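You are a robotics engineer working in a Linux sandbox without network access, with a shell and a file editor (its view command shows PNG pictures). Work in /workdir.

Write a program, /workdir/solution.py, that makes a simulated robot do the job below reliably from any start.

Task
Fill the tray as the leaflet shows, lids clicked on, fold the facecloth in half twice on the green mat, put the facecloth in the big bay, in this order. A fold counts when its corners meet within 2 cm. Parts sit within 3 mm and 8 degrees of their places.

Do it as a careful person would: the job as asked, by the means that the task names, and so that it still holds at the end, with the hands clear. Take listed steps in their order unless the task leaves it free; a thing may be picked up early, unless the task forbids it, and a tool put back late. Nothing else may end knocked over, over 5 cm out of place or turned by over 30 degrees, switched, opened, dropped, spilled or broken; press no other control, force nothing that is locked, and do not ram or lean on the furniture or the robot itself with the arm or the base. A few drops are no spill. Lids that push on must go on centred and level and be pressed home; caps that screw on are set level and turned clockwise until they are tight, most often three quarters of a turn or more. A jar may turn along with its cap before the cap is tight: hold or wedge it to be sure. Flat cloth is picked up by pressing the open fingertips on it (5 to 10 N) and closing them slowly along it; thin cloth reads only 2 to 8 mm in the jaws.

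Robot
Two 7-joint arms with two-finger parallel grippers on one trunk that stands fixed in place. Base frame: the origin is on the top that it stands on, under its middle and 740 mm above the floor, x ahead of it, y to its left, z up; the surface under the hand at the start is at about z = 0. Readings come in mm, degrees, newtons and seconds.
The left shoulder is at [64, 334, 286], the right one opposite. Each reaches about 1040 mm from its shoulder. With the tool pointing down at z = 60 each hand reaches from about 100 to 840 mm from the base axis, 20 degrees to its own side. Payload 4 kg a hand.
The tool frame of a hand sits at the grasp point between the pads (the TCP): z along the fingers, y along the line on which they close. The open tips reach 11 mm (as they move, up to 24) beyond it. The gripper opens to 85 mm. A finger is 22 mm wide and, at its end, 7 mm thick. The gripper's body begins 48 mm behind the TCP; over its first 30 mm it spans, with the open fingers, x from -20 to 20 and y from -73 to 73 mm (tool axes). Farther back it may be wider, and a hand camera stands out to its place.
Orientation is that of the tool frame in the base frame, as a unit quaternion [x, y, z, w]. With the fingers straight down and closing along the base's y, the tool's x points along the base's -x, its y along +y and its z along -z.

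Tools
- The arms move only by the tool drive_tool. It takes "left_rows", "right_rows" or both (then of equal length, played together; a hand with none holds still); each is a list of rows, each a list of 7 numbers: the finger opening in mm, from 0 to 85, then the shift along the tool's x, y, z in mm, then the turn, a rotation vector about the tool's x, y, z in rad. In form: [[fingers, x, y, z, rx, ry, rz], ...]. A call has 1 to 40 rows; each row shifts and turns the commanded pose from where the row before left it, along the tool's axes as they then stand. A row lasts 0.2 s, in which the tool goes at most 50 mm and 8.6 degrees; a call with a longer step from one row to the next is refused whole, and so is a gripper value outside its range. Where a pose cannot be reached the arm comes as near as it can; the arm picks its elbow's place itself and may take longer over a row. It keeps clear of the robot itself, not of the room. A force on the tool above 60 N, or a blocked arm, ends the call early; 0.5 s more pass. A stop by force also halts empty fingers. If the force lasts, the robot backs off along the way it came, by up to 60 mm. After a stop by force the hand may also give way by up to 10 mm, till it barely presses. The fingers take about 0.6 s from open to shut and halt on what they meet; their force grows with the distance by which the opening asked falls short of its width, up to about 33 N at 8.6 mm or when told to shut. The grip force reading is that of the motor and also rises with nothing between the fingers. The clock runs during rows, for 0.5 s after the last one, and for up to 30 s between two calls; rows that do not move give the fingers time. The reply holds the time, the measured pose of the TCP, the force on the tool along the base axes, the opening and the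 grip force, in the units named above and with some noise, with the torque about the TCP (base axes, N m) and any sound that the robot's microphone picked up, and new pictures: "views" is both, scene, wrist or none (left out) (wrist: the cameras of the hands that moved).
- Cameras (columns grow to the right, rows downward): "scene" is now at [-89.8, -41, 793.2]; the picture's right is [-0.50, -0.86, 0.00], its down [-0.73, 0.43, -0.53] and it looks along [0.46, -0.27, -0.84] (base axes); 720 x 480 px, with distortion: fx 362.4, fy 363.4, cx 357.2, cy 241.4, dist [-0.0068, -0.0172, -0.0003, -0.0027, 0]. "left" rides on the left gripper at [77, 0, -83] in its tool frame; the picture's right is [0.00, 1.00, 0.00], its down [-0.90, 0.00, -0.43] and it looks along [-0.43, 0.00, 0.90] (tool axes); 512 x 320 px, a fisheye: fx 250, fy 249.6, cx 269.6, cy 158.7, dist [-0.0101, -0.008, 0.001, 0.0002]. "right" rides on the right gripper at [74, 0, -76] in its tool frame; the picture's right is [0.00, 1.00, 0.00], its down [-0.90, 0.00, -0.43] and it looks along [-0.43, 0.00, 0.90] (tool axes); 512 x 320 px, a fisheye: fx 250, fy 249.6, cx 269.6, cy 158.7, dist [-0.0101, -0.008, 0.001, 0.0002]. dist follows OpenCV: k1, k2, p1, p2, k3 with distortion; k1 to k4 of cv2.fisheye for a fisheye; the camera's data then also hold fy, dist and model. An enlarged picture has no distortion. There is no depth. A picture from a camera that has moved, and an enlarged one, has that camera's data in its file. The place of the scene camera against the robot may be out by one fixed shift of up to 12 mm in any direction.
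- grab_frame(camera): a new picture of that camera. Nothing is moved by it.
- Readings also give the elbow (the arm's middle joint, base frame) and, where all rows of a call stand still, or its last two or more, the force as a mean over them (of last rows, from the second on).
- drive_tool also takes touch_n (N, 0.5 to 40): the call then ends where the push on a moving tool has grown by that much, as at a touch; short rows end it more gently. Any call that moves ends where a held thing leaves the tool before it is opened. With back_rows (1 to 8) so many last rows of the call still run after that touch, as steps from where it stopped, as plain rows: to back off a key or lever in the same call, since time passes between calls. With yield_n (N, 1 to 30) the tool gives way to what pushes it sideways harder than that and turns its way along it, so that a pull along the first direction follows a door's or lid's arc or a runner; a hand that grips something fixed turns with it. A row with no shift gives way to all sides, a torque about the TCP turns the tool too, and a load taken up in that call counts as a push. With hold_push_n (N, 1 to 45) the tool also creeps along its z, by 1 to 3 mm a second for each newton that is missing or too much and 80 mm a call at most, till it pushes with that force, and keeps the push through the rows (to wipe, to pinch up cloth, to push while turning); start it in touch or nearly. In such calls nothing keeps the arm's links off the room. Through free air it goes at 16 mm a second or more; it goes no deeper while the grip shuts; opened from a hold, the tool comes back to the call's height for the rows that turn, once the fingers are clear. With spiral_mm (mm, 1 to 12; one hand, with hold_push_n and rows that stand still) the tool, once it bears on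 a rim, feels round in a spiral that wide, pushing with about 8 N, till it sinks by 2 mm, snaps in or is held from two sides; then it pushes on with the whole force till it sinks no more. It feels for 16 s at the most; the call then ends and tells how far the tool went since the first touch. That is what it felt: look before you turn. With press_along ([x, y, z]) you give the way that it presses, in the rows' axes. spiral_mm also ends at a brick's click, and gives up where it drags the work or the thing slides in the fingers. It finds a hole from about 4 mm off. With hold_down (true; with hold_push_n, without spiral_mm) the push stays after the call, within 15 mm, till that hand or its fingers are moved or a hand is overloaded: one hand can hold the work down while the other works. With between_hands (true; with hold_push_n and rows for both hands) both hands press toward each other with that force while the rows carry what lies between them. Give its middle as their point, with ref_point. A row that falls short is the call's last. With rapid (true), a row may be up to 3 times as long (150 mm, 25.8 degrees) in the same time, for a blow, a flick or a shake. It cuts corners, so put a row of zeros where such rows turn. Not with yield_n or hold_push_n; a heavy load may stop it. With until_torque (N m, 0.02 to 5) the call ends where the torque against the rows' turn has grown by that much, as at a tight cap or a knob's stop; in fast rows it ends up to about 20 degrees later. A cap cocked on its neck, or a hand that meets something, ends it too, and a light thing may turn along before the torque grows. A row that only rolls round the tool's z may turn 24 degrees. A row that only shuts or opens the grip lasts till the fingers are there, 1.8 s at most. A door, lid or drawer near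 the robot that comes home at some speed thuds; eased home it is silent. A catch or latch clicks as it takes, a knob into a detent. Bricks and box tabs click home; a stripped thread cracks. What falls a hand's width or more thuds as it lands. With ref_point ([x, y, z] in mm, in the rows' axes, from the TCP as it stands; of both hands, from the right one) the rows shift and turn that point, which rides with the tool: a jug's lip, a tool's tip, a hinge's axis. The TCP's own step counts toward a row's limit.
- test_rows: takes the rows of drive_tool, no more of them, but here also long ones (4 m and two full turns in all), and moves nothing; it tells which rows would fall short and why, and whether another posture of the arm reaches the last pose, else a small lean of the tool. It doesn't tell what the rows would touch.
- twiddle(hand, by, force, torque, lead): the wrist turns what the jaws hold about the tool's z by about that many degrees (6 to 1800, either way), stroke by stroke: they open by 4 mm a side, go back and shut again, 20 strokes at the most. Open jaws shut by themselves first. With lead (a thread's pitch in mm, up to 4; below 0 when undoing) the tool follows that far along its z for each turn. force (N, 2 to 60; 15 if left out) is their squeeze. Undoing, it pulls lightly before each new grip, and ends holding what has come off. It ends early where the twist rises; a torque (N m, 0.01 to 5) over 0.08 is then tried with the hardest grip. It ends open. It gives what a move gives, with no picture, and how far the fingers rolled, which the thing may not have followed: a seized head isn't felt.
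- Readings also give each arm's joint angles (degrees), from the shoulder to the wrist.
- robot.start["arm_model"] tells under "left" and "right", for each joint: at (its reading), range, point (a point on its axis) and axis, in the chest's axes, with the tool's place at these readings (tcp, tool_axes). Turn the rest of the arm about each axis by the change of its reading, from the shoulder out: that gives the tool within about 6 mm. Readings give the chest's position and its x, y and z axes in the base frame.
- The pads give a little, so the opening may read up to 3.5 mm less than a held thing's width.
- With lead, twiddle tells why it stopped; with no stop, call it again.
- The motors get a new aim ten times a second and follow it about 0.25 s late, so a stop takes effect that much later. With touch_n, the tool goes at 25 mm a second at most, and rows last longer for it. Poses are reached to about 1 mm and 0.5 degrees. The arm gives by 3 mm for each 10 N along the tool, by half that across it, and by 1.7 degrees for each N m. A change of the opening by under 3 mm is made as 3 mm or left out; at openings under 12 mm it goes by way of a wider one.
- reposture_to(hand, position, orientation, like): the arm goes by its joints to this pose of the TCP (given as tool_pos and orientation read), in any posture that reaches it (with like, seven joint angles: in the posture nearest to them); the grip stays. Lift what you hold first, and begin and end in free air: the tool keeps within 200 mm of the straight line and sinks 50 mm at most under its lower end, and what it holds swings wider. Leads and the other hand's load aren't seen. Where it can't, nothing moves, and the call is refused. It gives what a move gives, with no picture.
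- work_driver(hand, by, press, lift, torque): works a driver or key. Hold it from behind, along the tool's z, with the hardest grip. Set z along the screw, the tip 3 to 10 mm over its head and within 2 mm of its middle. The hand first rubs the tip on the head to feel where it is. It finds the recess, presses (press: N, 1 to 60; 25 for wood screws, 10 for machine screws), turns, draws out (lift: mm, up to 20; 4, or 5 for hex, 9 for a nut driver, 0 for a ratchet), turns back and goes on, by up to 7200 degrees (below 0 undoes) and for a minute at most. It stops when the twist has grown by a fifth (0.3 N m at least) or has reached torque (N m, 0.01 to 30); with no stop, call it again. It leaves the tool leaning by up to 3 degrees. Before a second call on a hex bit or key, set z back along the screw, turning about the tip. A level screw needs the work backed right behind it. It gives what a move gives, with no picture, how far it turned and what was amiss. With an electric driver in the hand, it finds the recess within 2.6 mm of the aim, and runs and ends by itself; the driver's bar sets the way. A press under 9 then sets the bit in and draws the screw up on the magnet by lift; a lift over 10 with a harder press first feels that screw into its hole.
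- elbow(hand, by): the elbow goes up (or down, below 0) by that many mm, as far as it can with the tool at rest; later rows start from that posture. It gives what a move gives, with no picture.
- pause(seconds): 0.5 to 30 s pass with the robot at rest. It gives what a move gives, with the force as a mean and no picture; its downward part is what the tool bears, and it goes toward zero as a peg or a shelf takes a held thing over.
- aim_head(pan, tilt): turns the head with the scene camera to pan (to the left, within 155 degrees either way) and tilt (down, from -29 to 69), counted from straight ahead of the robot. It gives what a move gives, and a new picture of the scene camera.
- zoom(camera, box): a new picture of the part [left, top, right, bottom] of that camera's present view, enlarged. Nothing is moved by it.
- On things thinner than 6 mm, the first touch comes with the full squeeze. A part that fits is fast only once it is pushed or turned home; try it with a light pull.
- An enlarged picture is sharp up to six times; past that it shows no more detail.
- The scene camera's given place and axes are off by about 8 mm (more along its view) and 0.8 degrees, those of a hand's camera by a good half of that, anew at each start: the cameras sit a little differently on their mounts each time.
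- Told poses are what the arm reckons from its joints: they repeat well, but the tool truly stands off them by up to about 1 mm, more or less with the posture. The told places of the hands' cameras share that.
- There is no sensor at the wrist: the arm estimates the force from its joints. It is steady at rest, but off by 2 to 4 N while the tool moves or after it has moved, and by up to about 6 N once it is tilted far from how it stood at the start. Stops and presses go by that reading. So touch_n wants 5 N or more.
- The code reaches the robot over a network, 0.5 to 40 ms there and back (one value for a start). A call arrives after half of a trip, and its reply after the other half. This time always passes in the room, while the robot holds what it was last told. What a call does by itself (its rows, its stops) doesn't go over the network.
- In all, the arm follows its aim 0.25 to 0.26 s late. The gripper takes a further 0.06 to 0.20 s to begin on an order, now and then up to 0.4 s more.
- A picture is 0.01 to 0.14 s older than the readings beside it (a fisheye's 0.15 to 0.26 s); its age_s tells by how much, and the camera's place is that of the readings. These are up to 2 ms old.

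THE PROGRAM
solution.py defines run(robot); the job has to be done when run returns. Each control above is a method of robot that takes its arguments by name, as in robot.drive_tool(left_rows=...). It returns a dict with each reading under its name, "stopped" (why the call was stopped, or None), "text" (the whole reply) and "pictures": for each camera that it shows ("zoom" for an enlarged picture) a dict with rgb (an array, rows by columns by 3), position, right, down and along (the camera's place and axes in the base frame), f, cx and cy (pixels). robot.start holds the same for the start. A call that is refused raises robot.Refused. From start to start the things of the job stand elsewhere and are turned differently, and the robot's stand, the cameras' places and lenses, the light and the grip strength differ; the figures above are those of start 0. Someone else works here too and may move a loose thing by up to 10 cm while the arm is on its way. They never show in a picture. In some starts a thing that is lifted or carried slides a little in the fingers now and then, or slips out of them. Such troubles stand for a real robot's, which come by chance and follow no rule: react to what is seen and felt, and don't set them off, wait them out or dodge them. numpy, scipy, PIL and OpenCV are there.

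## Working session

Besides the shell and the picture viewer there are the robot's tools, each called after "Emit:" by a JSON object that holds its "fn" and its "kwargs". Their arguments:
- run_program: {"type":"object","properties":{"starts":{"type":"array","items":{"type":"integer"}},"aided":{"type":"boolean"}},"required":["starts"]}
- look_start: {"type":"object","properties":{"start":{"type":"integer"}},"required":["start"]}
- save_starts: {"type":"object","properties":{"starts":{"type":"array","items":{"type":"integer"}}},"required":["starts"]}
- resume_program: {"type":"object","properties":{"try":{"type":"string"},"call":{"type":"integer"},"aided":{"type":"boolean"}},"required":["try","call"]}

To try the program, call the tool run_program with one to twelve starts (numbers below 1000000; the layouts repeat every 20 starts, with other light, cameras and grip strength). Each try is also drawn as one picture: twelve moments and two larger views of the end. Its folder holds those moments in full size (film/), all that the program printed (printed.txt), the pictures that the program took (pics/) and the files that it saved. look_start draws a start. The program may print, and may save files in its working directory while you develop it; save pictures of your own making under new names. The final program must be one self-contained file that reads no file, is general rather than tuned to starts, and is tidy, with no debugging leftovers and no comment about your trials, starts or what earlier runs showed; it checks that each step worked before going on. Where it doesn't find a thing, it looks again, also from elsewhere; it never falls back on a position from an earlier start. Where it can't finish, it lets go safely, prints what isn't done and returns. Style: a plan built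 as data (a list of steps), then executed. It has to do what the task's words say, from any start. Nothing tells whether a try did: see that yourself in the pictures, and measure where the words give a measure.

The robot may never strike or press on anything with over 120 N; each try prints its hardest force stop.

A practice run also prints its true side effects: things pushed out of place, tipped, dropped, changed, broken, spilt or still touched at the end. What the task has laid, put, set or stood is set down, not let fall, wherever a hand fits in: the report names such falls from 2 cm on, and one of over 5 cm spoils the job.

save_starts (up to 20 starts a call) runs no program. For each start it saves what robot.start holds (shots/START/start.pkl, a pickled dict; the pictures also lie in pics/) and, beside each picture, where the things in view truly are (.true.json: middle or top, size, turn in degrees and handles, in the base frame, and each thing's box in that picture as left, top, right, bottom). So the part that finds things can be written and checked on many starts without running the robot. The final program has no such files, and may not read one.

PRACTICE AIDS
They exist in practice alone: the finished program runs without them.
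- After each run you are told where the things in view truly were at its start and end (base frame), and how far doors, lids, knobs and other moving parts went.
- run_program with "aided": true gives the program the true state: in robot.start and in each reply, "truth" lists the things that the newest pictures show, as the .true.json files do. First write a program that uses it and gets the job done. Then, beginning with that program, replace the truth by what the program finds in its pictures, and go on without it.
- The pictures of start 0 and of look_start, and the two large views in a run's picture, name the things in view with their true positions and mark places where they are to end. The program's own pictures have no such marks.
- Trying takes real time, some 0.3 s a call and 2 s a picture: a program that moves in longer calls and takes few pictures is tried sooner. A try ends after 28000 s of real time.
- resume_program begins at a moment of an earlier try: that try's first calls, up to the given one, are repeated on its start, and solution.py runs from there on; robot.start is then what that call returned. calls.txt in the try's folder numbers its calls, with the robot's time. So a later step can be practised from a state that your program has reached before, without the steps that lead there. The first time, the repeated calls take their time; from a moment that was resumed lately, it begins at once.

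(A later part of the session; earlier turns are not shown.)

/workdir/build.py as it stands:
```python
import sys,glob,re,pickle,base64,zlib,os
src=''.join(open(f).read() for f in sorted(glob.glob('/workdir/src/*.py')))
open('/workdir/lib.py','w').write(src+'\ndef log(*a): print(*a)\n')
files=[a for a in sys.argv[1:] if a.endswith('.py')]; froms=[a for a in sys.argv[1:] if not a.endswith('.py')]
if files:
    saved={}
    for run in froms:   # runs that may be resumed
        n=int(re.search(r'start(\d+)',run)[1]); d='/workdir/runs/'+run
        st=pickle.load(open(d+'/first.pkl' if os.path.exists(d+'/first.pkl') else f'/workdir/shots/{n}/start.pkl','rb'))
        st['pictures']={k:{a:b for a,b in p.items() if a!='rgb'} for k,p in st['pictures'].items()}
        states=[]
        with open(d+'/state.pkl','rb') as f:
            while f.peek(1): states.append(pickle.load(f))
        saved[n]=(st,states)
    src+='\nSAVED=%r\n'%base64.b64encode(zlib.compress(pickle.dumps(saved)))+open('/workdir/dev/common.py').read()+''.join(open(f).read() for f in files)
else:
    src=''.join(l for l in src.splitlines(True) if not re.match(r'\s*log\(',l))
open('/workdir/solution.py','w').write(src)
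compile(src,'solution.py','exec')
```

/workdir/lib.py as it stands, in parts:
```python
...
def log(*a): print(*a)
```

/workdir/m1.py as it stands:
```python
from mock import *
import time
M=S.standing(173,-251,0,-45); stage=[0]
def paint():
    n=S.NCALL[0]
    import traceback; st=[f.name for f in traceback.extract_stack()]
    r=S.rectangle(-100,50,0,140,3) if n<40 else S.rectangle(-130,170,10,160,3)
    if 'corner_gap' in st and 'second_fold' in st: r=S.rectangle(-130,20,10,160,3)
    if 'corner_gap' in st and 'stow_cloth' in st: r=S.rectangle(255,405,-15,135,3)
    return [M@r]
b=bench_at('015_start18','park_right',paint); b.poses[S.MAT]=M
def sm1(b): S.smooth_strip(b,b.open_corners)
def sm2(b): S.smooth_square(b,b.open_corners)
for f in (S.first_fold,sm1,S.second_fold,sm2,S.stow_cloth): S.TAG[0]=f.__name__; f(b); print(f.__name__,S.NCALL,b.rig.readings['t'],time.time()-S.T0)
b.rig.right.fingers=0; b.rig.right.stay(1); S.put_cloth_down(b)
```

```bash
cd /workdir && sed -n 330,640p src/g_cloth.py; timeout 500 python3 m1.py 2>&1 | tail -15 | cut -c1-200
```

```text
def hang_between(bench, span, across, height, right_facing=0):
    """Lifts the cloth with both hands, swinging them round each other, till it hangs free at this place across the mat.
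    The hands twist its corners as little as they can; returns how they face."""
    rig, line = bench.rig, hand_line(bench)
    hands, shares = (rig.left, rig.right), np.array([0.15, 0.45, 0.75, 1, 1])
    middle, gap = fingertips(bench, rig.left) + line / 2, rig.left.gap_to_other(rig.left.pose)
    middles = middle + ([20, across, 0] - middle) * shares[:, None] ** 2
    middles[:, 2] = 140, 240, 300, max(height, 300), height
    halves = np.array([toward(heading(line) * (1 - share)) * span / 2 for share in shares])
    ways, now = dict(zip(hands, (middles - halves, middles + halves))), [facing_of(bench, hand) for hand in hands]
    wished = np.array([wrap(now[0] - heading(line)), right_facing])
    now = [facing - 360 * round((facing - bench.poses[MAT].inverse.yaw - hand.outward(hand.pose.at)) / 360)
           for hand, facing in zip(hands, now)]

    def turns(ends):
        return [start + (end - start) * shares for start, end in zip(now, ends)]

    def is_clear(ends):
        poses = (map(functools.partial(holding_pose, bench, hand), ways[hand], facings)
                 for hand, facings in zip(hands, turns(ends)))
        return all(rig.left.gap_to_other(*pair) > min(gap - 6, 18) for pair in zip(*poses))

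    options = sorted(itertools.product(range(-90, 91, 30), range(-60, 61, 30)), key=lambda ends: norm(wrap(ends - wished)))
    facings = next(filter(is_clear, options), (90, 0))
    lead(bench, ways, turns(facings), 170)
    return facings


def lay_out(bench, height, right_facing):
    """Draws the cloth taut between both hands and lays it toward the robot, so that its lowest corners trail."""
    rig, far = bench.rig, far_limit(bench)
    facings = hang_between(bench, float(np.clip(norm(hand_line(bench)) - 4, 175, 320)), far, height, right_facing)
    lead(bench, side_by_side(rig, 335, [(far, height)]), facings, SLOW, touch_n=5)
    log('  lay', facings[0], norm(hand_line(bench)), facings, rig.left.force, rig.right.force)
    span = max(norm(hand_line(bench)) - 16, 175)
    lead(bench, side_by_side(rig, span, [(far - 15, height - 8), (0, height - 140), (-15, 85)]), facings, 180)


def pinch_tip(bench, hand, tips):
    """Pinches the first of these tips that the hand reaches; tells whether it then holds the cloth, or None."""
    for tip in tips:
        side = np.copysign(1, wrap(heading(fingertips(bench, hand.other) - tip.at) - heading(tip.inward)))
        caught = pinch(bench, hand, tip.at + tip.inward * 17, heading(tip.inward) - side * np.array([42, -42, 20, -20, 0]))
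        if caught is not None:
            return caught
    return None


def take_corner(bench, spread):
    """Gets one of the cloth's own corners into the right hand: one that lies bare, or else the one that trails when
    the left hand draws the cloth out."""
    left, right, way = bench.rig.left, bench.rig.right, 150
    bare = [tip for tip in spread.trailing(60) if tip.squareness > 0.75]
    if bare and spread.area > 0.3 * CLOTH_SIDE ** 2:
        park(bench, left)
        if pinch_tip(bench, right, bare):
            if right.width < ONE_LAYER:
                return
            let_go(right)
        spread = None
    for _ in range(7):
        park(bench, right)
        tips, spread = (spread or watch_cloth(bench, left)).trailing(way), None
        if not pinch_tip(bench, left, tips):
            way += 80
            continue
        way = draw_out(bench, left)
        caught = any(pinch_tip(bench, right, watch_cloth(bench, right).trailing(way)[:1]) for _ in range(2))
        let_go(left)
        park(bench, left)
        if caught:
            return
    raise StepFailed("no corner of the facecloth could be caught")


def open_cloth(bench, spread):
    """The right hand keeps a corner. The left takes an edge, and then the corner that trails: a neighbour of the first."""
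    left, right = bench.rig.left, bench.rig.right
    take_corner(bench, spread)
    way, by_edge = draw_out(bench, right), True
    for _ in range(4):
        spread = watch_cloth(bench, left)
        tips = spread.trailing(way)
        if tips and by_edge:
            tips = [*spread.beside(tips[0], 100), *spread.beside(tips[0], 60)]
        caught = pinch_tip(bench, left, tips if by_edge else tips[:2])
        if caught is None:
            way, by_edge = draw_out(bench, right), True
        elif caught:
            lay_out(bench, *((240, -60) if by_edge else (290, 60)))
            if not by_edge:
                break
            let_go(left)
            way, by_edge = 70, False
    let_go(*filter(holds_cloth, (left, right)))


def put_cloth_down(bench):
    """After a slip or a halt: lowers what the hands still hold toward the middle of the mat and lets it go."""
    hands = [hand for hand in (bench.rig.left, bench.rig.right) if holds_cloth(hand)]
    for hand in {bench.rig.left, bench.rig.right}.difference(hands):
        hand.fingers = 60.0
        park(bench, hand)
    if hands:
        shift = [20, 60, 70] - np.mean([fingertips(bench, hand) for hand in hands], 0)
        with contextlib.suppress(Slipped):
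            lead(bench, {hand: [fingertips(bench, hand) + shift] for hand in hands},
                 [facing_of(bench, hand) for hand in hands])
        let_go(*hands)


def take_hem(bench, corners, inset, opening, slant):
    """Pinches a hem at both corners; tells whether both hands hold it."""
    for hand, corner, other in zip((bench.rig.left, bench.rig.right), corners, corners[::-1]):
        side = np.copysign(1, wrap(heading(corner.inward) - heading(other.at - corner.at)))
        way = heading(corner.inward) + side * 45
        point = corner.at + toward(way) * inset + toward(way - side * 90) * 16
        if not pinch(bench, hand, point, [way, way - side * 20], opening, slant):
            if holds_cloth(hand.other):
                let_go(hand.other)
            return False
    return True


def lay_away(bench):
    """Lays a held hem down on the far side, so that the other one lies bare on the near side."""
    rig, span, far = bench.rig, norm(hand_line(bench)) + 2, far_limit(bench) - 25
    facings = hang_between(bench, span, -10, 264)
    if span < 255:
        lead(bench, side_by_side(rig, 275, [(-10, 264)]), facings, SLOW, touch_n=5)
        span = max(span, norm(hand_line(bench)) - 10)
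    lead(bench, side_by_side(rig, span, [(far, 257 - 0.7 * far), (far, 80)]), facings, 180)
    let_go(rig.left, rig.right)


def see_corner(bench, hand, expected, inward):
    """Looks past a hand that holds the cloth for a corner that lies on the mat; returns its place or None."""
    tip = Spread(bench, [hand.look(bench.poses[MAT] @ (expected + inward * 50), 120)]).tip_near(expected)
    log('  corner', hand.side, tip and tip.at[:2], cloth_truth(bench))
    return tip.at if tip and norm(tip.at - expected) < 50 else None


def see_hem(bench, hem):
    """Both hands' cameras find the hem that lies about here; returns its frame or None."""
    ends = [see_corner(bench, hand, hem @ [side * CLOTH_SIDE / 2, 0, 0], toward(hem.yaw - 90 - side * 30))
            for hand, side in ((bench.rig.left, -1), (bench.rig.right, 1))]
    if any(end is None for end in ends) or abs(norm(ends[1] - ends[0]) - CLOTH_SIDE) > 12:
        return None
    return standing(*np.mean(ends, 0), heading(ends[1] - ends[0]))


def fold_hem_over(bench):
    """Lays half of the cloth down and brings the held corners onto the other two; returns those, or None."""
    rig, hands = bench.rig, (bench.rig.left, bench.rig.right)
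    span, far = norm(hand_line(bench)) + 2, min(far_limit(bench), 162)
    facings = hang_between(bench, span, far, 277)
    lead(bench, side_by_side(rig, span, [(-23, 130)]), facings, 180, rest=1)
    hem = max(hand.width for hand in hands) < ONE_LAYER and see_hem(bench, standing(20, far - 10))
    if not hem:
        lead(bench, side_by_side(rig, span, [(-23, 80)]), facings)
        let_go(*hands)
        return None
    for way in ([(-130, 102), (-85, 66), (-58, 34)], [(-43, 22)], [(-40, 18)]):
        lead(bench, side_by_side(rig, span, way, hem @ standing(-6.5, 0)), [hem.yaw] * 2, CARRYING, rest=1)
        hem = see_hem(bench, hem) or hem
    let_go(*hands)
    return [OpenCorner(hem @ [side * CLOTH_SIDE / 2, 0, 0], -hem.axes[:, 1], -side * hem.axes[:, 0]) for side in (-1, 1)]


def smooth_strip(bench, corners):
    """Lifts the once folded cloth by its spine and lays it down again, which takes out humps and flaps."""
    rig = bench.rig
    spine = standing(*np.mean([c.at + c.to_spine * c.depth for c in corners], 0), heading(corners[0].along_hem))
    if all(pinch(bench, hand, spine @ [x, -6, 0], [spine.yaw + 90], 40, 8) for hand, x in ((rig.left, -118), (rig.right, 118))):
        span, end = norm(hand_line(bench)), standing(20, 20)
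        facings = [facing_of(bench, hand) - spine.yaw for hand in (rig.left, rig.right)]
        for way, frame in (([(37, 50), (97, 115)], spine), ([(75, 85), (25, 14)], end)):
            lead(bench, side_by_side(rig, span, way, frame), facings, CARRYING)
        for corner, side in zip(corners, (-1, 1)):
            corner.at = end @ [side * CLOTH_SIDE / 2, corner.depth, 0]
            corner.to_spine, corner.along_hem = toward(-90), -side * toward(0)
    if holds_cloth(rig.left):
        let_go(*filter(holds_cloth, (rig.left, rig.right)))


def corners_meet(bench, corners, level, smooth, limits):
    """Whether the corners meet within the first limit or, after smoothing the cloth, within the second."""
    def gap():
        return max(corner_gap(bench, *pair, level) for pair in zip((bench.rig.left, bench.rig.right), corners))

    first = gap()
    log('GAP', level, first, true_gap(bench))
    if first <= limits[0] or not np.isfinite(first):
        return first <= limits[0]
    smooth(bench, corners)
    second = gap()
    log('SMOOTHED', level, second, true_gap(bench))
    return second <= limits[1]


def fetch_cloth(bench):
    """Takes a cloth that was folded or stowed amiss by its top layer, and draws it out over the mat."""
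    right, mat = bench.rig.right, bench.poses[MAT]
    park(bench, bench.rig.left)
    for _ in range(3):
        right.fingers = 85.0
        middle = Spread(bench, [bench.look_from(right, mat @ [150, 70, 420], mat.yaw + 90)], 15).outline.mean(0)
        for point in middle + sorted(grid(30, 30), key=norm):
            point[2] = BIG_BAY.at[2] * bench.is_over_tray(mat @ point)
            caught = pinch(bench, right, point, [0, 90], 30)
            if caught is not None:
                break
        if caught:
            draw_out(bench, right)
            let_go(right)
            return


def first_fold(bench):
    """Works the cloth open till a hem lies bare on the far side, then on the near side, and folds that one over."""
    if bench.open_corners:
        fetch_cloth(bench)
    bare = rough = 0
    for _ in range(30):
        park(bench, bench.rig.right)
        spread = watch_cloth(bench, bench.rig.left)
        bench.rig.left.tuck_elbow()
        hem = bare and spread.hem(bare)
        if not hem and rough < 2:
            hem, bare, rough = spread.rough_hem(), 1, rough + 1
        log('stage', rough, bare if hem else 0, save(bench, 'stage'), *[h.reading('joint angles').round() for h in (bench.rig.left, bench.rig.right)])
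        try:
            if not hem or not take_hem(bench, hem, *((14, 44, 0) if bare > 0 else (-3, 46, 2))):
                open_cloth(bench, watch_cloth(bench, bench.rig.left) if hem else spread)
                bare, rough = 1, 0
            elif bare > 0:
                lay_away(bench)
                bare = -1
            else:
                bench.open_corners = fold_hem_over(bench)
                if bench.open_corners and corners_meet(bench, bench.open_corners, 6, smooth_strip, (13, 17)):
                    return
                bare = 0 if bench.open_corners else 1
        except Slipped:
            put_cloth_down(bench)
            bare = 0
    raise StepFailed("the first fold did not come right")


def take_spine(bench, corner):
    """Pinches the twice folded cloth at the middle of its spine; returns that place, with x pointing out of the cloth."""
    spine = standing(*(corner.at + corner.to_spine * corner.depth + corner.along_hem * 76)[:2], 0,
                     heading(corner.to_spine))
    park(bench, bench.rig.left)
    if not pinch(bench, bench.rig.right, spine @ [8, 0, 0], [spine.yaw + 180], 46, 12):
        raise Slipped
    return spine


def smooth_square(bench, corners):
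    """Lifts the twice folded cloth by its spine and lays it down again, which lets flaps fall open."""
    right, spine = bench.rig.right, take_spine(bench, corners[0])
    for way in ([(-35, 0, 40), (-55, 0, 80)], [(-5, 0, 50), (45, 0, 14)]):
        lead(bench, {right: spine @ way}, [facing_of(bench, right)], CARRYING)
    let_go(right)
    park(bench, right)
    corners[0].at = corners[0].at + corners[0].to_spine * 68


def second_fold(bench):
    """The right hand takes the right end of the strip and lays it on the left one."""
    right, (start, end) = bench.rig.right, (corner.at for corner in bench.open_corners)
    hem = standing(*start, heading(end - start))
    length = norm(end - start)
    park(bench, bench.rig.left)
    if not pinch(bench, right, hem @ [length + 2, -60, 0], [hem.yaw + 180], 52, 5):
        raise Slipped
    facing = facing_of(bench, right)
    for way in ([(length - 66, 50), (length - 110, 94), (150, 106), (96, 77)], [(56.5, 34)]):
        lead(bench, {right: hem @ [(x, -60, z) for x, z in way]}, [facing], CARRYING, rest=1)
        start = see_corner(bench, right, hem.at, toward(hem.yaw - 20))
        hem = hem if start is None else standing(*start, hem.yaw)
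    let_go(right)
    park(bench, right)
    bench.open_corners = [OpenCorner(hem.at, hem.axes[:, 0], -hem.axes[:, 1])]
    if not corners_meet(bench, bench.open_corners, 12, smooth_square, (17, 18)):
        raise StepFailed("the corners of the second fold do not meet")


def stow_cloth(bench):
    """Draws the folded cloth by its spine over the tray's wall into the big bay."""
    right, corner = bench.rig.right, bench.open_corners[0]
    spine, bay = take_spine(bench, corner), bench.poses[MAT].inverse @ bench.poses[TRAY] @ BIG_BAY
    way = [spine @ (-15, 0, 35), *(bay @ [(-150, 0, 45), (-60, 0, 45), (35, 0, 42), (52, 0, 16)])]
    lead(bench, {right: way}, [90 + bay.yaw], CARRYING)
    let_go(right)
    corner.at, corner.to_spine, corner.along_hem = bay @ (-74, 78, -8), bay.axes[:, 0], -bay.axes[:, 1]
    gap = corner_gap(bench, right, corner, 20)
    outline = bay.inverse @ Spread(bench, [right.look(bench.poses[MAT] @ bay.at, 170)], 28).outline
    log('STOWED', gap, true_gap(bench), outline.min(0), outline.max(0))
    if np.any(np.abs(outline[:, :2]) > BIG_BAY_SIZE / 2 + 8):
        raise StepFailed("the facecloth does not lie within the big bay")
    if gap > CORNERS_MEET:
        raise StepFailed("the facecloth's corners do not meet in the big bay")
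Traceback (most recent call last):
  File "/workdir/m1.py", line 14, in <module>
    for f in (S.first_fold,sm1,S.second_fold,sm2,S.stow_cloth): S.TAG[0]=f.__name__; f(b); print(f.__name__,S.NCALL,b.rig.readings['t'],time.time()-S.T0)
                                                                ^^^^^
AttributeError: module 'S' has no attribute 'TAG'
```

```bash
cd /workdir && cat > dev/e17.py <<'E'

CAP[0]=5400
_run=run
def run(robot):
    first=dict(robot.start); first['pictures']={k:{a:b for a,b in p.items() if a!='rgb'} for k,p in first['pictures'].items()}
    pickle.dump(first,open('first.pkl','wb'))
    try: _run(robot)
    except Exception: log(traceback.format_exc()[-900:])
E
python3 build.py dev/e17.py && python3 lint.py; timeout 560 python3 m1.py 2>&1 | tail -15 | cut -c1-200
```

```text
    ~~~~^^^^^^^^^^^^^^^^^^^^^^^^
  File "/workdir/solution.py", line 2061, in park
    hand.tuck_elbow()
    ~~~~~~~~~~~~~~~^^
  File "/workdir/solution.py", line 341, in tuck_elbow
    self.rig.call("reposture_to", hand=self.side, position=self.reading("tool_pos").tolist(),
    ~~~~~~~~~~~~~^^^^^^^^^^^^^^^^^^^^^^^^^^^^^^^^^^^^^^^^^^^^^^^^^^^^^^^^^^^^^^^^^^^^^^^^^^^^
                  orientation=self.reading("orientation").tolist(), like=like.tolist())
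                  ^^^^^^^^^^^^^^^^^^^^^^^^^^^^^^^^^^^^^^^^^^^^^^^^^^^^^^^^^^^^^^^^^^^^^
  File "/workdir/solution.py", line 2485, in _dcall
    r=_call(self,name,**a)
  File "/workdir/solution.py", line 390, in call
    reply = getattr(self.robot, name)(**arguments)
            ~~~~~~~^^^^^^^^^^^^^^^^^^
AttributeError: 'Robot' object has no attribute 'reposture_to'
```

```bash
cd /workdir && grep -n "def \|^class" mock.py; cat m1.py
```

```text
7:class Robot:
9:    def __init__(s,paint=None):
11:    def pose(s,h): return S.Pose(s.r[h+'_tool_pos'],Rotation.from_quat(s.r[h+'_orientation']).as_matrix())
12:    def drive_tool(s,**a):
21:    def pause(s,seconds): return dict(s.r)
22:    def zoom(s,camera,box):
27:def bench_at(run,tag,paint):
from mock import *
import time
M=S.standing(173,-251,0,-45); stage=[0]
def paint():
    n=S.NCALL[0]
    import traceback; st=[f.name for f in traceback.extract_stack()]
    r=S.rectangle(-100,50,0,140,3) if n<40 else S.rectangle(-130,170,10,160,3)
    if 'corner_gap' in st and 'second_fold' in st: r=S.rectangle(-130,20,10,160,3)
    if 'corner_gap' in st and 'stow_cloth' in st: r=S.rectangle(255,405,-15,135,3)
    return [M@r]
b=bench_at('015_start18','park_right',paint); b.poses[S.MAT]=M
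def sm1(b): S.smooth_strip(b,b.open_corners)
def sm2(b): S.smooth_square(b,b.open_corners)
for f in (S.first_fold,sm1,S.second_fold,sm2,S.stow_cloth): S.TAG[0]=f.__name__; f(b); print(f.__name__,S.NCALL,b.rig.readings['t'],time.time()-S.T0)
b.rig.right.fingers=0; b.rig.right.stay(1); S.put_cloth_down(b)
```

```bash
cd /workdir && sed -i 's/^    def pause(s,seconds): return dict(s.r)/&\n    def reposture_to(s,**k): return dict(s.r,stopped=None)/' mock.py; timeout 560 python3 m1.py 2>&1 | tail -15 | cut -c1-200; rm -f log.txt views.pkl state.pkl
```

```text
first_fold [92] 187.7999999999999 6.014070272445679
sm1 [108] 252.19999999999987 6.407896280288696
second_fold [124] 284.4999999999999 7.511710166931152
sm2 [136] 307.2999999999999 7.947709798812866
Traceback (most recent call last):
  File "/workdir/m1.py", line 14, in <module>
    for f in (S.first_fold,sm1,S.second_fold,sm2,S.stow_cloth): S.TAG[0]=f.__name__; f(b); print(f.__name__,S.NCALL,b.rig.readings['t'],time.time()-S.T0)
                                                                                     ~^^^
  File "/workdir/solution.py", line 2402, in stow_cloth
    raise StepFailed("the facecloth does not lie within the big bay")
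S.StepFailed: the facecloth does not lie within the big bay
```

Emit:
{"fn": "run_program", "kwargs": {"starts": [132,133,134,135,136,137,138,139,140,141,142,143], "aided": true}}

```text
start 132: the program ran to its end; ended at 879 s after 467 calls; force stops 0; side effects: none; picture: runs/032_start132/film.png
truly, at the start (base frame, mm): soap case middle [645.0, -754.0, 10.0], turned 18.0 degrees; soap bar middle [489.0, -608.0, 12.0], turned -124.0 degrees; pocket comb middle [649.0, -570.0, 25.0], turned 45.0 degrees; toothbrush middle [586.0, -633.0, 68.0], turned -45.0 degrees; toothpaste tube middle [542.0, -825.0, 45.0], turned -63.0 degrees; balm stick middle [430.0, -668.0, 26.0], turned -74.0 degrees; soap case lid middle [704.0, -644.0, 11.0], turned -33.0 degrees; toothbrush cap middle [650.0, -449.0, 32.0], turned 142.0 degrees; balm cap middle [593.0, -521.0, 11.0], turned -121.0 degrees; facecloth middle [187.0, -161.0, 23.0], its own corners [[164.0, -38.0, 9.0], [219.0, -179.0, 3.0], [249.0, -121.0, 3.0], [62.0, -149.0, 4.0]], 24% lying open; green mat top [173.0, -251.0, 0.0], turned -45.0 degrees; big bay top [444.0, -440.0, 8.0], turned -45.0 degrees; tray middle [400.0, -484.0, 17.0], turned -45.0 degrees; brush holder middle [630.0, -589.0, 15.0], turned -45.0 degrees; wash set leaflet middle [676.0, -239.0, 133.0], turned -46.0 degrees
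truly, at the end (base frame, mm): soap case middle [280.0, -536.0, 18.0], turned -45.0 degrees; soap bar middle [281.0, -535.0, 24.0], turned -44.0 degrees; pocket comb middle [328.0, -495.0, 25.0], turned -45.0 degrees; toothbrush middle [403.0, -582.0, 68.0], turned -45.0 degrees; toothpaste tube middle [357.0, -630.0, 53.0], turned -47.0 degrees; balm stick middle [350.0, -577.0, 34.0], turned -75.0 degrees; soap case lid middle [280.0, -536.0, 30.0], turned -45.0 degrees; toothbrush cap middle [403.0, -582.0, 100.0], turned 62.0 degrees; balm cap middle [350.0, -577.0, 53.0], turned -146.0 degrees; facecloth middle [444.0, -443.0, 21.0], its own corners [[442.0, -342.0, 18.0], [437.0, -341.0, 11.0], [449.0, -349.0, 29.0], [428.0, -344.0, 22.0]], 26% lying open; green mat top [173.0, -251.0, 0.0], turned -45.0 degrees; big bay top [444.0, -440.0, 8.0], turned -45.0 degrees; tray middle [399.0, -485.0, 17.0], turned -45.0 degrees; brush holder middle [630.0, -589.0, 15.0], turned -45.0 degrees; wash set leaflet middle [676.0, -239.0, 133.0], turned -46.0 degrees
The job is done.

start 133: the program ran to its end; ended at 1366 s after 640 calls; force stops 0; side effects: face towel is still touched; picture: runs/032_start133/film.png
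truly, at the start (base frame, mm): soap case middle [467.0, -686.0, 10.0], turned 18.0 degrees; soap bar middle [573.0, -604.0, 12.0], turned -143.0 degrees; pocket comb middle [667.0, -604.0, 25.0], turned 46.0 degrees; toothbrush middle [605.0, -668.0, 68.0], turned -44.0 degrees; toothpaste tube middle [609.0, -745.0, 45.0], turned -151.0 degrees; balm stick middle [497.0, -582.0, 26.0], turned 7.0 degrees; soap case lid middle [627.0, -514.0, 11.0], turned -105.0 degrees; toothbrush cap middle [541.0, -861.0, 32.0], turned 18.0 degrees; balm cap middle [520.0, -761.0, 11.0], turned -77.0 degrees; facecloth middle [117.0, -166.0, 23.0], its own corners [[134.0, -100.0, 19.0], [152.0, -177.0, 2.0], [210.0, -166.0, 14.0], [-24.0, -177.0, 5.0]], 23% lying open; green mat top [173.0, -251.0, 0.0], turned -45.0 degrees; big bay top [444.0, -440.0, 8.0], turned -45.0 degrees; wash set leaflet middle [625.0, -194.0, 133.0], turned -37.0 degrees; tray middle [400.0, -484.0, 17.0], turned -45.0 degrees; brush holder middle [648.0, -624.0, 15.0], turned -44.0 degrees
truly, at the end (base frame, mm): soap case middle [280.0, -535.0, 18.0], turned -46.0 degrees; soap bar middle [281.0, -536.0, 24.0], turned 134.0 degrees; pocket comb middle [328.0, -494.0, 25.0], turned -45.0 degrees; toothbrush middle [404.0, -582.0, 68.0], turned -44.0 degrees; toothpaste tube middle [357.0, -629.0, 53.0], turned 133.0 degrees; balm stick middle [350.0, -577.0, 34.0], turned -9.0 degrees; soap case lid middle [280.0, -535.0, 30.0], turned 134.0 degrees; toothbrush cap middle [404.0, -582.0, 100.0], turned -12.0 degrees; balm cap middle [350.0, -577.0, 53.0], turned -88.0 degrees; facecloth middle [176.0, -280.0, 156.0], its own corners [[272.0, -401.0, 23.0], [66.0, -188.0, 12.0], [77.0,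 -169.0, 245.0], [294.0, -364.0, 238.0]], 14% lying open; green mat top [173.0, -251.0, 0.0], turned -45.0 degrees; big bay top [444.0, -440.0, 8.0], turned -45.0 degrees; tray middle [400.0, -484.0, 17.0], turned -45.0 degrees; wash set leaflet middle [625.0, -194.0, 133.0], turned -37.0 degrees

start 134: the program ran to its end; ended at 294 s after 68 calls; force stops 0; side effects: none; picture: runs/032_start134/film.png
truly, at the start (base frame, mm): soap case middle [697.0, -695.0, 10.0], turned -177.0 degrees; soap bar middle [435.0, -701.0, 12.0], turned -16.0 degrees; pocket comb middle [712.0, -540.0, 25.0], turned 42.0 degrees; toothbrush middle [647.0, -600.0, 68.0], turned -48.0 degrees; toothpaste tube middle [620.0, -800.0, 45.0], turned -151.0 degrees; balm stick middle [540.0, -769.0, 26.0], turned 32.0 degrees; soap case lid middle [617.0, -509.0, 11.0], turned 23.0 degrees; toothbrush cap middle [348.0, -729.0, 32.0], turned 111.0 degrees; balm cap middle [468.0, -632.0, 11.0], turned 138.0 degrees; facecloth middle [131.0, -173.0, 23.0], its own corners [[149.0, -75.0, 3.0], [163.0, -192.0, 2.0], [192.0, -128.0, 3.0], [-3.0, -191.0, 3.0]], 24% lying open; green mat top [173.0, -251.0, 0.0], turned -45.0 degrees; big bay top [444.0, -440.0, 8.0], turned -45.0 degrees; wash set leaflet middle [586.0, -222.0, 133.0], turned -42.0 degrees; tray middle [400.0, -484.0, 17.0], turned -45.0 degrees; brush holder middle [692.0, -558.0, 15.0], turned -48.0 degrees
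truly, at the end (base frame, mm): soap case middle [697.0, -695.0, 10.0], turned -177.0 degrees; soap bar middle [435.0, -701.0, 12.0], turned -16.0 degrees; pocket comb middle [712.0, -540.0, 25.0], turned 42.0 degrees; toothbrush middle [647.0, -600.0, 68.0], turned -48.0 degrees; toothpaste tube middle [620.0, -800.0, 45.0], turned -151.0 degrees; balm stick middle [540.0, -769.0, 26.0], turned 32.0 degrees; soap case lid middle [617.0, -509.0, 11.0], turned 23.0 degrees; toothbrush cap middle [348.0, -729.0, 32.0], turned 111.0 degrees; balm cap middle [468.0, -632.0, 11.0], turned 138.0 degrees; facecloth middle [131.0, -173.0, 23.0], its own corners [[149.0, -75.0, 3.0], [163.0, -192.0, 2.0], [192.0, -128.0, 3.0], [-3.0, -191.0, 3.0]], 24% lying open; green mat top [173.0, -251.0, 0.0], turned -45.0 degrees; big bay top [444.0, -440.0, 8.0], turned -45.0 degrees; wash set leaflet middle [586.0, -222.0, 133.0], turned -42.0 degrees; tray middle [400.0, -484.0, 17.0], turned -45.0 degrees; brush holder middle [692.0, -558.0, 15.0], turned -48.0 degrees
Could not find the parts: not found: soap bar.
Could not find the parts: not found: soap bar.
Not done: find the parts; set the left camera on the tray; put the soap case in its place; put the soap bar in its place; put the soap case lid in its place; put the pocket comb in its place; put the toothbrush in its place; put the toothbrush cap in its place; put the toothpaste tube in its place; put the balm stick in its place; put the balm cap in its place; check the filled tray; find the green mat; fold the facecloth in half; fold it in half again; find the big bay; put the facecloth in the big bay; check the packed tray.

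start 135: the program ran to its end; ended at 1521 s after 717 calls; force stops 0; side effects: face towel is still touched; picture: runs/032_start135/film.png
truly, at the start (base frame, mm): soap case middle [481.0, -649.0, 10.0], turned 41.0 degrees; soap bar middle [520.0, -774.0, 12.0], turned -137.0 degrees; pocket comb middle [676.0, -572.0, 25.0], turned 36.0 degrees; toothbrush middle [604.0, -625.0, 68.0], turned -54.0 degrees; toothpaste tube middle [742.0, -637.0, 45.0], turned 90.0 degrees; balm stick middle [496.0, -853.0, 26.0], turned 14.0 degrees; soap case lid middle [558.0, -549.0, 11.0], turned 49.0 degrees; toothbrush cap middle [617.0, -718.0, 32.0], turned -36.0 degrees; balm cap middle [346.0, -711.0, 11.0], turned -114.0 degrees; facecloth middle [183.0, -225.0, 20.0], its own corners [[195.0, -157.0, 19.0], [221.0, -231.0, 2.0], [237.0, -175.0, 3.0], [44.0, -266.0, 4.0]], 24% lying open; green mat top [173.0, -251.0, 0.0], turned -45.0 degrees; big bay top [444.0, -440.0, 8.0], turned -45.0 degrees; wash set leaflet middle [607.0, -143.0, 133.0], turned -52.0 degrees; tray middle [400.0, -484.0, 17.0], turned -45.0 degrees; brush holder middle [654.0, -588.0, 15.0], turned -54.0 degrees
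truly, at the end (base frame, mm): soap case middle [281.0, -536.0, 18.0], turned -45.0 degrees; soap bar middle [279.0, -535.0, 24.0], turned -45.0 degrees; pocket comb middle [326.0, -495.0, 25.0], turned -45.0 degrees; toothbrush middle [404.0, -582.0, 68.0], turned -45.0 degrees; toothpaste tube middle [358.0, -628.0, 53.0], turned 131.0 degrees; soap case lid middle [281.0, -536.0, 30.0], turned 135.0 degrees; toothbrush cap middle [404.0, -582.0, 100.0], turned -94.0 degrees; balm cap middle [350.0, -577.0, 53.0], turned -98.0 degrees; facecloth middle [240.0, -194.0, 8.0], its own corners [[391.0, -249.0, 15.0], [167.0, -57.0, 24.0], [183.0, -38.0, 3.0], [395.0, -245.0, 6.0]], 46% lying open; green mat top [173.0, -251.0, 0.0], turned -45.0 degrees; big bay top [444.0, -440.0, 8.0], turned -45.0 degrees; tray middle [400.0, -484.0, 17.0], turned -45.0 degrees; wash set leaflet middle [607.0, -143.0, 133.0], turned -52.0 degrees; brush holder middle [654.0, -588.0, 15.0], turned -55.0 degrees
Could not fold it in half again: the corners of the second fold do not meet.

start 136: the program ran to its end; ended at 746 s after 394 calls; force stops 0; side effects: none; picture: runs/032_start136/film.png
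truly, at the start (base frame, mm): soap case middle [554.0, -848.0, 10.0], turned -148.0 degrees; soap bar middle [546.0, -563.0, 12.0], turned 131.0 degrees; pocket comb middle [652.0, -585.0, 25.0], turned 45.0 degrees; toothbrush middle [589.0, -648.0, 68.0], turned -45.0 degrees; toothpaste tube middle [511.0, -666.0, 45.0], turned -1.0 degrees; balm stick middle [445.0, -710.0, 26.0], turned 110.0 degrees; soap case lid middle [730.0, -673.0, 11.0], turned 160.0 degrees; toothbrush cap middle [588.0, -761.0, 32.0], turned 4.0 degrees; balm cap middle [622.0, -471.0, 11.0], turned -123.0 degrees; facecloth middle [199.0, -187.0, 22.0], its own corners [[240.0, -123.0, 9.0], [235.0, -207.0, 2.0], [270.0, -146.0, 3.0], [54.0, -198.0, 3.0]], 24% lying open; green mat top [173.0, -251.0, 0.0], turned -45.0 degrees; big bay top [444.0, -440.0, 8.0], turned -45.0 degrees; wash set leaflet middle [556.0, -137.0, 133.0], turned -37.0 degrees; tray middle [400.0, -484.0, 17.0], turned -45.0 degrees; brush holder middle [633.0, -605.0, 15.0], turned -45.0 degrees
truly, at the end (base frame, mm): soap case middle [280.0, -535.0, 18.0], turned 135.0 degrees; soap bar middle [282.0, -535.0, 24.0], turned 135.0 degrees; pocket comb middle [328.0, -492.0, 25.0], turned -45.0 degrees; toothbrush middle [404.0, -582.0, 68.0], turned -47.0 degrees; toothpaste tube middle [357.0, -629.0, 53.0], turned -45.0 degrees; balm stick middle [350.0, -577.0, 34.0], turned 111.0 degrees; soap case lid middle [280.0, -535.0, 30.0], turned 135.0 degrees; toothbrush cap middle [404.0, -582.0, 100.0], turned -53.0 degrees; balm cap middle [350.0, -577.0, 53.0], turned -148.0 degrees; facecloth middle [449.0, -438.0, 21.0], its own corners [[451.0, -341.0, 11.0], [454.0, -337.0, 16.0], [449.0,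 -334.0, 23.0], [456.0, -346.0, 29.0]], 26% lying open; green mat top [173.0, -251.0, 0.0], turned -45.0 degrees; big bay top [444.0, -440.0, 8.0], turned -45.0 degrees; tray middle [400.0, -484.0, 17.0], turned -45.0 degrees; brush holder middle [633.0, -605.0, 15.0], turned -45.0 degrees; wash set leaflet middle [556.0, -137.0, 133.0], turned -37.0 degrees
The job is done.

start 137: the program ran to its end; ended at 1836 s after 691 calls; force stops 0; side effects: face towel is still touched; picture: runs/032_start137/film.png
truly, at the start (base frame, mm): soap case middle [490.0, -744.0, 10.0], turned 166.0 degrees; soap bar middle [502.0, -601.0, 12.0], turned 18.0 degrees; pocket comb middle [676.0, -600.0, 25.0], turned 45.0 degrees; toothbrush middle [612.0, -662.0, 68.0], turned -45.0 degrees; toothpaste tube middle [732.0, -698.0, 45.0], turned -26.0 degrees; balm stick middle [618.0, -793.0, 26.0], turned -28.0 degrees; soap case lid middle [610.0, -537.0, 11.0], turned 54.0 degrees; toothbrush cap middle [393.0, -728.0, 32.0], turned -127.0 degrees; balm cap middle [642.0, -706.0, 11.0], turned 52.0 degrees; facecloth middle [127.0, -192.0, 25.0], its own corners [[146.0, -89.0, 3.0], [164.0, -211.0, 3.0], [191.0, -154.0, 3.0], [-4.0, -209.0, 3.0]], 23% lying open; green mat top [173.0, -251.0, 0.0], turned -45.0 degrees; big bay top [444.0, -440.0, 8.0], turned -45.0 degrees; wash set leaflet middle [648.0, -215.0, 133.0], turned -29.0 degrees; tray middle [400.0, -484.0, 17.0], turned -45.0 degrees
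truly, at the end (base frame, mm): soap case middle [281.0, -536.0, 18.0], turned 135.0 degrees; soap bar middle [281.0, -536.0, 24.0], turned -45.0 degrees; pocket comb middle [328.0, -493.0, 25.0], turned -45.0 degrees; toothbrush middle [403.0, -582.0, 68.0], turned -43.0 degrees; toothpaste tube middle [358.0, -629.0, 53.0], turned -45.0 degrees; balm stick middle [350.0, -576.0, 34.0], turned -41.0 degrees; soap case lid middle [281.0, -536.0, 30.0], turned 135.0 degrees; toothbrush cap middle [403.0, -582.0, 100.0], turned 173.0 degrees; balm cap middle [350.0, -576.0, 53.0], turned 31.0 degrees; facecloth middle [385.0, -367.0, 295.0], its own corners [[408.0, -342.0, 364.0], [395.0, -420.0, 187.0], [373.0, -326.0, 118.0], [402.0, -322.0, 245.0]], 13% lying open; green mat top [173.0, -251.0, 0.0], turned -45.0 degrees; big bay top [444.0, -440.0, 8.0], turned -45.0 degrees; tray middle [400.0, -484.0, 17.0], turned -45.0 degrees; brush holder middle [657.0, -619.0, 15.0], turned -45.0 degrees; wash set leaflet middle [649.0, -214.0, 133.0], turned -29.0 degrees

start 138: the program ran to its end; ended at 1192 s after 568 calls; force stops 0; side effects: none; picture: runs/032_start138/film.png
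truly, at the start (base frame, mm): soap case middle [484.0, -693.0, 10.0], turned 36.0 degrees; soap bar middle [568.0, -541.0, 12.0], turned 154.0 degrees; pocket comb middle [675.0, -565.0, 25.0], turned 47.0 degrees; toothbrush middle [615.0, -630.0, 68.0], turned -43.0 degrees; toothpaste tube middle [576.0, -716.0, 45.0], turned -153.0 degrees; balm stick middle [519.0, -837.0, 26.0], turned 16.0 degrees; soap case lid middle [694.0, -646.0, 11.0], turned -136.0 degrees; toothbrush cap middle [523.0, -625.0, 32.0], turned -43.0 degrees; balm cap middle [553.0, -767.0, 11.0], turned -104.0 degrees; facecloth middle [131.0, -196.0, 23.0], its own corners [[156.0, -103.0, 6.0], [170.0, -212.0, 3.0], [186.0, -154.0, 3.0], [0.0, -202.0, 3.0]], 21% lying open; green mat top [173.0, -251.0, 0.0], turned -45.0 degrees; big bay top [444.0, -440.0, 8.0], turned -45.0 degrees; wash set leaflet middle [566.0, -174.0, 133.0], turned -29.0 degrees; tray middle [400.0, -484.0, 17.0], turned -45.0 degrees; brush holder middle [657.0, -585.0, 15.0], turned -43.0 degrees
truly, at the end (base frame, mm): soap case middle [280.0, -535.0, 18.0], turned -45.0 degrees; soap bar middle [279.0, -536.0, 24.0], turned 136.0 degrees; pocket comb middle [328.0, -494.0, 25.0], turned -45.0 degrees; toothbrush middle [404.0, -582.0, 68.0], turned -43.0 degrees; toothpaste tube middle [358.0, -629.0, 53.0], turned 135.0 degrees; balm stick middle [350.0, -577.0, 34.0], turned 13.0 degrees; soap case lid middle [280.0, -535.0, 30.0], turned 135.0 degrees; toothbrush cap middle [404.0, -582.0, 100.0], turned -94.0 degrees; balm cap middle [350.0, -577.0, 53.0], turned -111.0 degrees; facecloth middle [175.0, 28.0, 24.0], its own corners [[135.0, 23.0, 35.0], [148.0, -39.0, 3.0], [230.0, 13.0,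 2.0], [134.0, 45.0, 66.0]], 18% lying open; green mat top [173.0, -251.0, 0.0], turned -45.0 degrees; big bay top [444.0, -440.0, 8.0], turned -45.0 degrees; wash set leaflet middle [566.0, -174.0, 133.0], turned -29.0 degrees
Could not fold it in half again: the corners of the second fold do not meet.

start 139: the program ran to its end; ended at 1337 s after 632 calls; force stops 0; side effects: none; picture: runs/032_start139/film.png
truly, at the start (base frame, mm): soap case middle [428.0, -692.0, 10.0], turned 64.0 degrees; soap bar middle [514.0, -754.0, 12.0], turned -24.0 degrees; pocket comb middle [683.0, -572.0, 25.0], turned 40.0 degrees; toothbrush middle [615.0, -629.0, 68.0], turned -50.0 degrees; toothpaste tube middle [518.0, -876.0, 45.0], turned 163.0 degrees; balm stick middle [551.0, -813.0, 26.0], turned 57.0 degrees; soap case lid middle [709.0, -743.0, 11.0], turned -45.0 degrees; toothbrush cap middle [523.0, -608.0, 32.0], turned 72.0 degrees; balm cap middle [599.0, -825.0, 11.0], turned -86.0 degrees; facecloth middle [117.0, -156.0, 22.0], its own corners [[142.0, -83.0, 15.0], [156.0, -175.0, 3.0], [187.0, -123.0, 3.0], [-22.0, -162.0, 3.0]], 24% lying open; green mat top [173.0, -251.0, 0.0], turned -45.0 degrees; big bay top [444.0, -440.0, 8.0], turned -45.0 degrees; wash set leaflet middle [620.0, -208.0, 133.0], turned -45.0 degrees; tray middle [400.0, -484.0, 17.0], turned -45.0 degrees; brush holder middle [662.0, -589.0, 15.0], turned -50.0 degrees
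truly, at the end (base frame, mm): soap case middle [281.0, -535.0, 18.0], turned -45.0 degrees; soap bar middle [279.0, -535.0, 24.0], turned -45.0 degrees; pocket comb middle [329.0, -494.0, 25.0], turned -45.0 degrees; toothbrush middle [404.0, -583.0, 68.0], turned -44.0 degrees; toothpaste tube middle [357.0, -629.0, 53.0], turned 135.0 degrees; balm stick middle [351.0, -577.0, 34.0], turned 54.0 degrees; soap case lid middle [281.0, -535.0, 30.0], turned -45.0 degrees; toothbrush cap middle [404.0, -583.0, 100.0], turned 21.0 degrees; balm cap middle [351.0, -577.0, 53.0], turned -99.0 degrees; facecloth middle [238.0, -222.0, 15.0], its own corners [[110.0, -150.0, 3.0], [101.0, -166.0, 3.0], [387.0, -227.0, 3.0], [379.0, -241.0, 18.0]], 31% lying open; green mat top [173.0, -251.0, 0.0], turned -45.0 degrees; big bay top [444.0, -440.0, 8.0], turned -45.0 degrees; tray middle [400.0, -484.0, 17.0], turned -45.0 degrees; brush holder middle [662.0, -589.0, 15.0], turned -50.0 degrees; wash set leaflet middle [620.0, -208.0, 133.0], turned -45.0 degrees

start 140: the program ran to its end; ended at 1325 s after 639 calls; force stops 0; side effects: face towel is still touched; picture: runs/032_start140/film.png
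truly, at the start (base frame, mm): soap case middle [451.0, -696.0, 10.0], turned 165.0 degrees; soap bar middle [649.0, -738.0, 12.0], turned 161.0 degrees; pocket comb middle [645.0, -601.0, 25.0], turned 45.0 degrees; toothbrush middle [582.0, -664.0, 68.0], turned -45.0 degrees; toothpaste tube middle [745.0, -601.0, 45.0], turned 160.0 degrees; balm stick middle [549.0, -762.0, 26.0], turned 20.0 degrees; soap case lid middle [627.0, -503.0, 11.0], turned 29.0 degrees; toothbrush cap middle [511.0, -811.0, 32.0], turned -115.0 degrees; balm cap middle [526.0, -600.0, 11.0], turned 88.0 degrees; facecloth middle [205.0, -238.0, 22.0], its own corners [[247.0, -168.0, 12.0], [242.0, -257.0, 2.0], [291.0, -222.0, 3.0], [63.0, -239.0, 3.0]], 24% lying open; green mat top [173.0, -251.0, 0.0], turned -45.0 degrees; big bay top [444.0, -440.0, 8.0], turned -45.0 degrees; tray middle [400.0, -484.0, 17.0], turned -45.0 degrees; brush holder middle [626.0, -620.0, 15.0], turned -45.0 degrees; wash set leaflet middle [649.0, -260.0, 133.0], turned -38.0 degrees
truly, at the end (base frame, mm): soap case middle [281.0, -535.0, 18.0], turned 135.0 degrees; soap bar middle [281.0, -535.0, 24.0], turned 135.0 degrees; pocket comb middle [329.0, -494.0, 25.0], turned -45.0 degrees; toothbrush middle [403.0, -582.0, 68.0], turned -44.0 degrees; toothpaste tube middle [358.0, -629.0, 53.0], turned 133.0 degrees; balm stick middle [351.0, -576.0, 34.0], turned 19.0 degrees; soap case lid middle [281.0, -535.0, 30.0], turned -45.0 degrees; toothbrush cap middle [403.0, -582.0, 100.0], turned -163.0 degrees; balm cap middle [351.0, -576.0, 53.0], turned 89.0 degrees; facecloth middle [236.0, -267.0, 16.0], its own corners [[119.0, -94.0, 7.0], [262.0, -274.0, 2.0], [315.0, -396.0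, 75.0], [298.0, -323.0, 3.0]], 54% lying open; green mat top [173.0, -251.0, 0.0], turned -45.0 degrees; big bay top [444.0, -440.0, 8.0], turned -45.0 degrees; tray middle [400.0, -484.0, 17.0], turned -45.0 degrees; wash set leaflet middle [649.0, -260.0, 133.0], turned -38.0 degrees; brush holder middle [626.0, -620.0, 15.0], turned -45.0 degrees
Could not fold it in half again: the corners of the second fold do not meet.
Could not fold it in half again: the corners of the second fold do not meet.

start 141: the program ran to its end; ended at 1386 s after 650 calls; force stops 0; side effects: face towel is still touched; picture: runs/032_start141/film.png
truly, at the start (base frame, mm): soap case middle [489.0, -744.0, 10.0], turned -19.0 degrees; soap bar middle [476.0, -626.0, 12.0], turned 48.0 degrees; pocket comb middle [714.0, -501.0, 25.0], turned 42.0 degrees; toothbrush middle [648.0, -560.0, 68.0], turned -48.0 degrees; toothpaste tube middle [535.0, -660.0, 45.0], turned 161.0 degrees; balm stick middle [566.0, -812.0, 26.0], turned -52.0 degrees; soap case lid middle [798.0, -573.0, 11.0], turned 29.0 degrees; toothbrush cap middle [395.0, -692.0, 32.0], turned 159.0 degrees; balm cap middle [631.0, -651.0, 11.0], turned 28.0 degrees; facecloth middle [143.0, -178.0, 21.0], its own corners [[129.0, -112.0, 22.0], [180.0, -174.0, 2.0], [165.0, -120.0, 3.0], [18.0, -249.0, 6.0]], 24% lying open; green mat top [173.0, -251.0, 0.0], turned -45.0 degrees; big bay top [444.0, -440.0, 8.0], turned -45.0 degrees; tray middle [400.0, -484.0, 17.0], turned -45.0 degrees; wash set leaflet middle [630.0, -140.0, 133.0], turned -40.0 degrees; brush holder middle [694.0, -519.0, 15.0], turned -48.0 degrees
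truly, at the end (base frame, mm): soap case middle [281.0, -536.0, 18.0], turned -45.0 degrees; soap bar middle [279.0, -536.0, 24.0], turned 135.0 degrees; pocket comb middle [328.0, -494.0, 25.0], turned -45.0 degrees; toothbrush middle [404.0, -582.0, 68.0], turned -44.0 degrees; toothpaste tube middle [357.0, -628.0, 53.0], turned 135.0 degrees; balm stick middle [350.0, -577.0, 34.0], turned -54.0 degrees; soap case lid middle [281.0, -536.0, 30.0], turned 135.0 degrees; toothbrush cap middle [404.0, -582.0, 100.0], turned 112.0 degrees; balm cap middle [350.0, -577.0, 53.0], turned 16.0 degrees; facecloth middle [255.0, -202.0, 7.0], its own corners [[198.0, -51.0, 3.0], [409.0, -260.0, 3.0], [405.0, -251.0, 16.0], [184.0, -53.0, 15.0]], 47% lying open; green mat top [173.0, -251.0, 0.0], turned -45.0 degrees; big bay top [444.0, -440.0, 8.0], turned -45.0 degrees; tray middle [400.0, -484.0, 17.0], turned -45.0 degrees; wash set leaflet middle [630.0, -140.0, 133.0], turned -40.0 degrees; brush holder middle [694.0, -519.0, 15.0], turned -48.0 degrees

start 142: the program ran to its end; ended at 1556 s after 744 calls; force stops 0; side effects: none; picture: runs/032_start142/film.png
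truly, at the start (base frame, mm): soap case middle [435.0, -702.0, 10.0], turned -146.0 degrees; soap bar middle [595.0, -874.0, 12.0], turned -51.0 degrees; pocket comb middle [631.0, -599.0, 25.0], turned 48.0 degrees; toothbrush middle [572.0, -666.0, 68.0], turned -42.0 degrees; toothpaste tube middle [609.0, -502.0, 45.0], turned -21.0 degrees; balm stick middle [707.0, -724.0, 26.0], turned 53.0 degrees; soap case lid middle [552.0, -564.0, 11.0], turned -145.0 degrees; toothbrush cap middle [698.0, -651.0, 32.0], turned 70.0 degrees; balm cap middle [490.0, -610.0, 11.0], turned 170.0 degrees; facecloth middle [112.0, -214.0, 21.0], its own corners [[109.0, -142.0, 18.0], [152.0, -211.0, 2.0], [170.0, -147.0, 3.0], [-18.0, -282.0, 5.0]], 24% lying open; green mat top [173.0, -251.0, 0.0], turned -45.0 degrees; big bay top [444.0, -440.0, 8.0], turned -45.0 degrees; tray middle [400.0, -484.0, 17.0], turned -45.0 degrees; wash set leaflet middle [668.0, -296.0, 133.0], turned -46.0 degrees; brush holder middle [613.0, -619.0, 15.0], turned -42.0 degrees
truly, at the end (base frame, mm): soap case middle [281.0, -535.0, 18.0], turned -45.0 degrees; soap bar middle [283.0, -536.0, 24.0], turned -45.0 degrees; pocket comb middle [328.0, -493.0, 25.0], turned 135.0 degrees; toothbrush middle [404.0, -582.0, 68.0], turned -43.0 degrees; toothpaste tube middle [357.0, -628.0, 53.0], turned -45.0 degrees; balm stick middle [350.0, -576.0, 34.0], turned 43.0 degrees; soap case lid middle [281.0, -535.0, 30.0], turned 135.0 degrees; toothbrush cap middle [404.0, -582.0, 100.0], turned 12.0 degrees; balm cap middle [350.0, -576.0, 53.0], turned 155.0 degrees; facecloth middle [450.0, -434.0, 21.0], its own corners [[459.0, -335.0, 11.0], [455.0, -335.0, 16.0], [460.0,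 -331.0, 21.0], [469.0, -342.0, 27.0]], 26% lying open; green mat top [173.0, -251.0, 0.0], turned -45.0 degrees; big bay top [444.0, -440.0, 8.0], turned -45.0 degrees; tray middle [400.0, -484.0, 17.0], turned -45.0 degrees; brush holder middle [613.0, -619.0, 15.0], turned -42.0 degrees; wash set leaflet middle [668.0, -296.0, 133.0], turned -46.0 degrees
Could not put the pocket comb in its place: the pocket comb does not sit in its place.
The job is done.

start 143: the program ran to its end; ended at 1552 s after 694 calls; force stops 0; side effects: face towel is still touched; picture: runs/032_start143/film.png
truly, at the start (base frame, mm): soap case middle [610.0, -789.0, 10.0], turned -41.0 degrees; soap bar middle [439.0, -735.0, 12.0], turned 168.0 degrees; pocket comb middle [627.0, -637.0, 25.0], turned 41.0 degrees; toothbrush middle [559.0, -695.0, 68.0], turned -49.0 degrees; toothpaste tube middle [720.0, -729.0, 45.0], turned 119.0 degrees; balm stick middle [691.0, -682.0, 26.0], turned 130.0 degrees; soap case lid middle [579.0, -547.0, 11.0], turned 67.0 degrees; toothbrush cap middle [394.0, -682.0, 32.0], turned 125.0 degrees; balm cap middle [744.0, -649.0, 11.0], turned 90.0 degrees; facecloth middle [186.0, -208.0, 22.0], its own corners [[202.0, -138.0, 18.0], [224.0, -219.0, 2.0], [253.0, -166.0, 3.0], [41.0, -217.0, 5.0]], 23% lying open; green mat top [173.0, -251.0, 0.0], turned -45.0 degrees; big bay top [444.0, -440.0, 8.0], turned -45.0 degrees; wash set leaflet middle [609.0, -259.0, 133.0], turned -48.0 degrees; tray middle [400.0, -484.0, 17.0], turned -45.0 degrees
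truly, at the end (base frame, mm): soap case middle [280.0, -536.0, 18.0], turned -45.0 degrees; soap bar middle [280.0, -536.0, 24.0], turned 135.0 degrees; pocket comb middle [326.0, -494.0, 25.0], turned -45.0 degrees; toothbrush middle [403.0, -582.0, 68.0], turned -44.0 degrees; toothpaste tube middle [357.0, -628.0, 53.0], turned 129.0 degrees; balm stick middle [350.0, -577.0, 34.0], turned 107.0 degrees; soap case lid middle [280.0, -536.0, 30.0], turned 135.0 degrees; toothbrush cap middle [403.0, -582.0, 100.0], turned 81.0 degrees; balm cap middle [350.0, -577.0, 53.0], turned 87.0 degrees; facecloth middle [203.0, -282.0, 21.0], its own corners [[73.0, -129.0, 16.0], [221.0, -248.0, 3.0], [259.0, -364.0, 53.0], [236.0, -210.0, 1.0]], 29% lying open; green mat top [173.0, -251.0, 0.0], turned -45.0 degrees; big bay top [444.0, -440.0, 8.0], turned -45.0 degrees; tray middle [399.0, -484.0, 17.0], turned -45.0 degrees; wash set leaflet middle [609.0, -259.0, 133.0], turned -48.0 degrees; brush holder middle [606.0, -654.0, 15.0], turned -49.0 degrees
Could not put the soap bar in its place: the soap bar does not sit in its place.
Could not put the facecloth in the big bay: the facecloth's corners do not meet in the big bay.
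```

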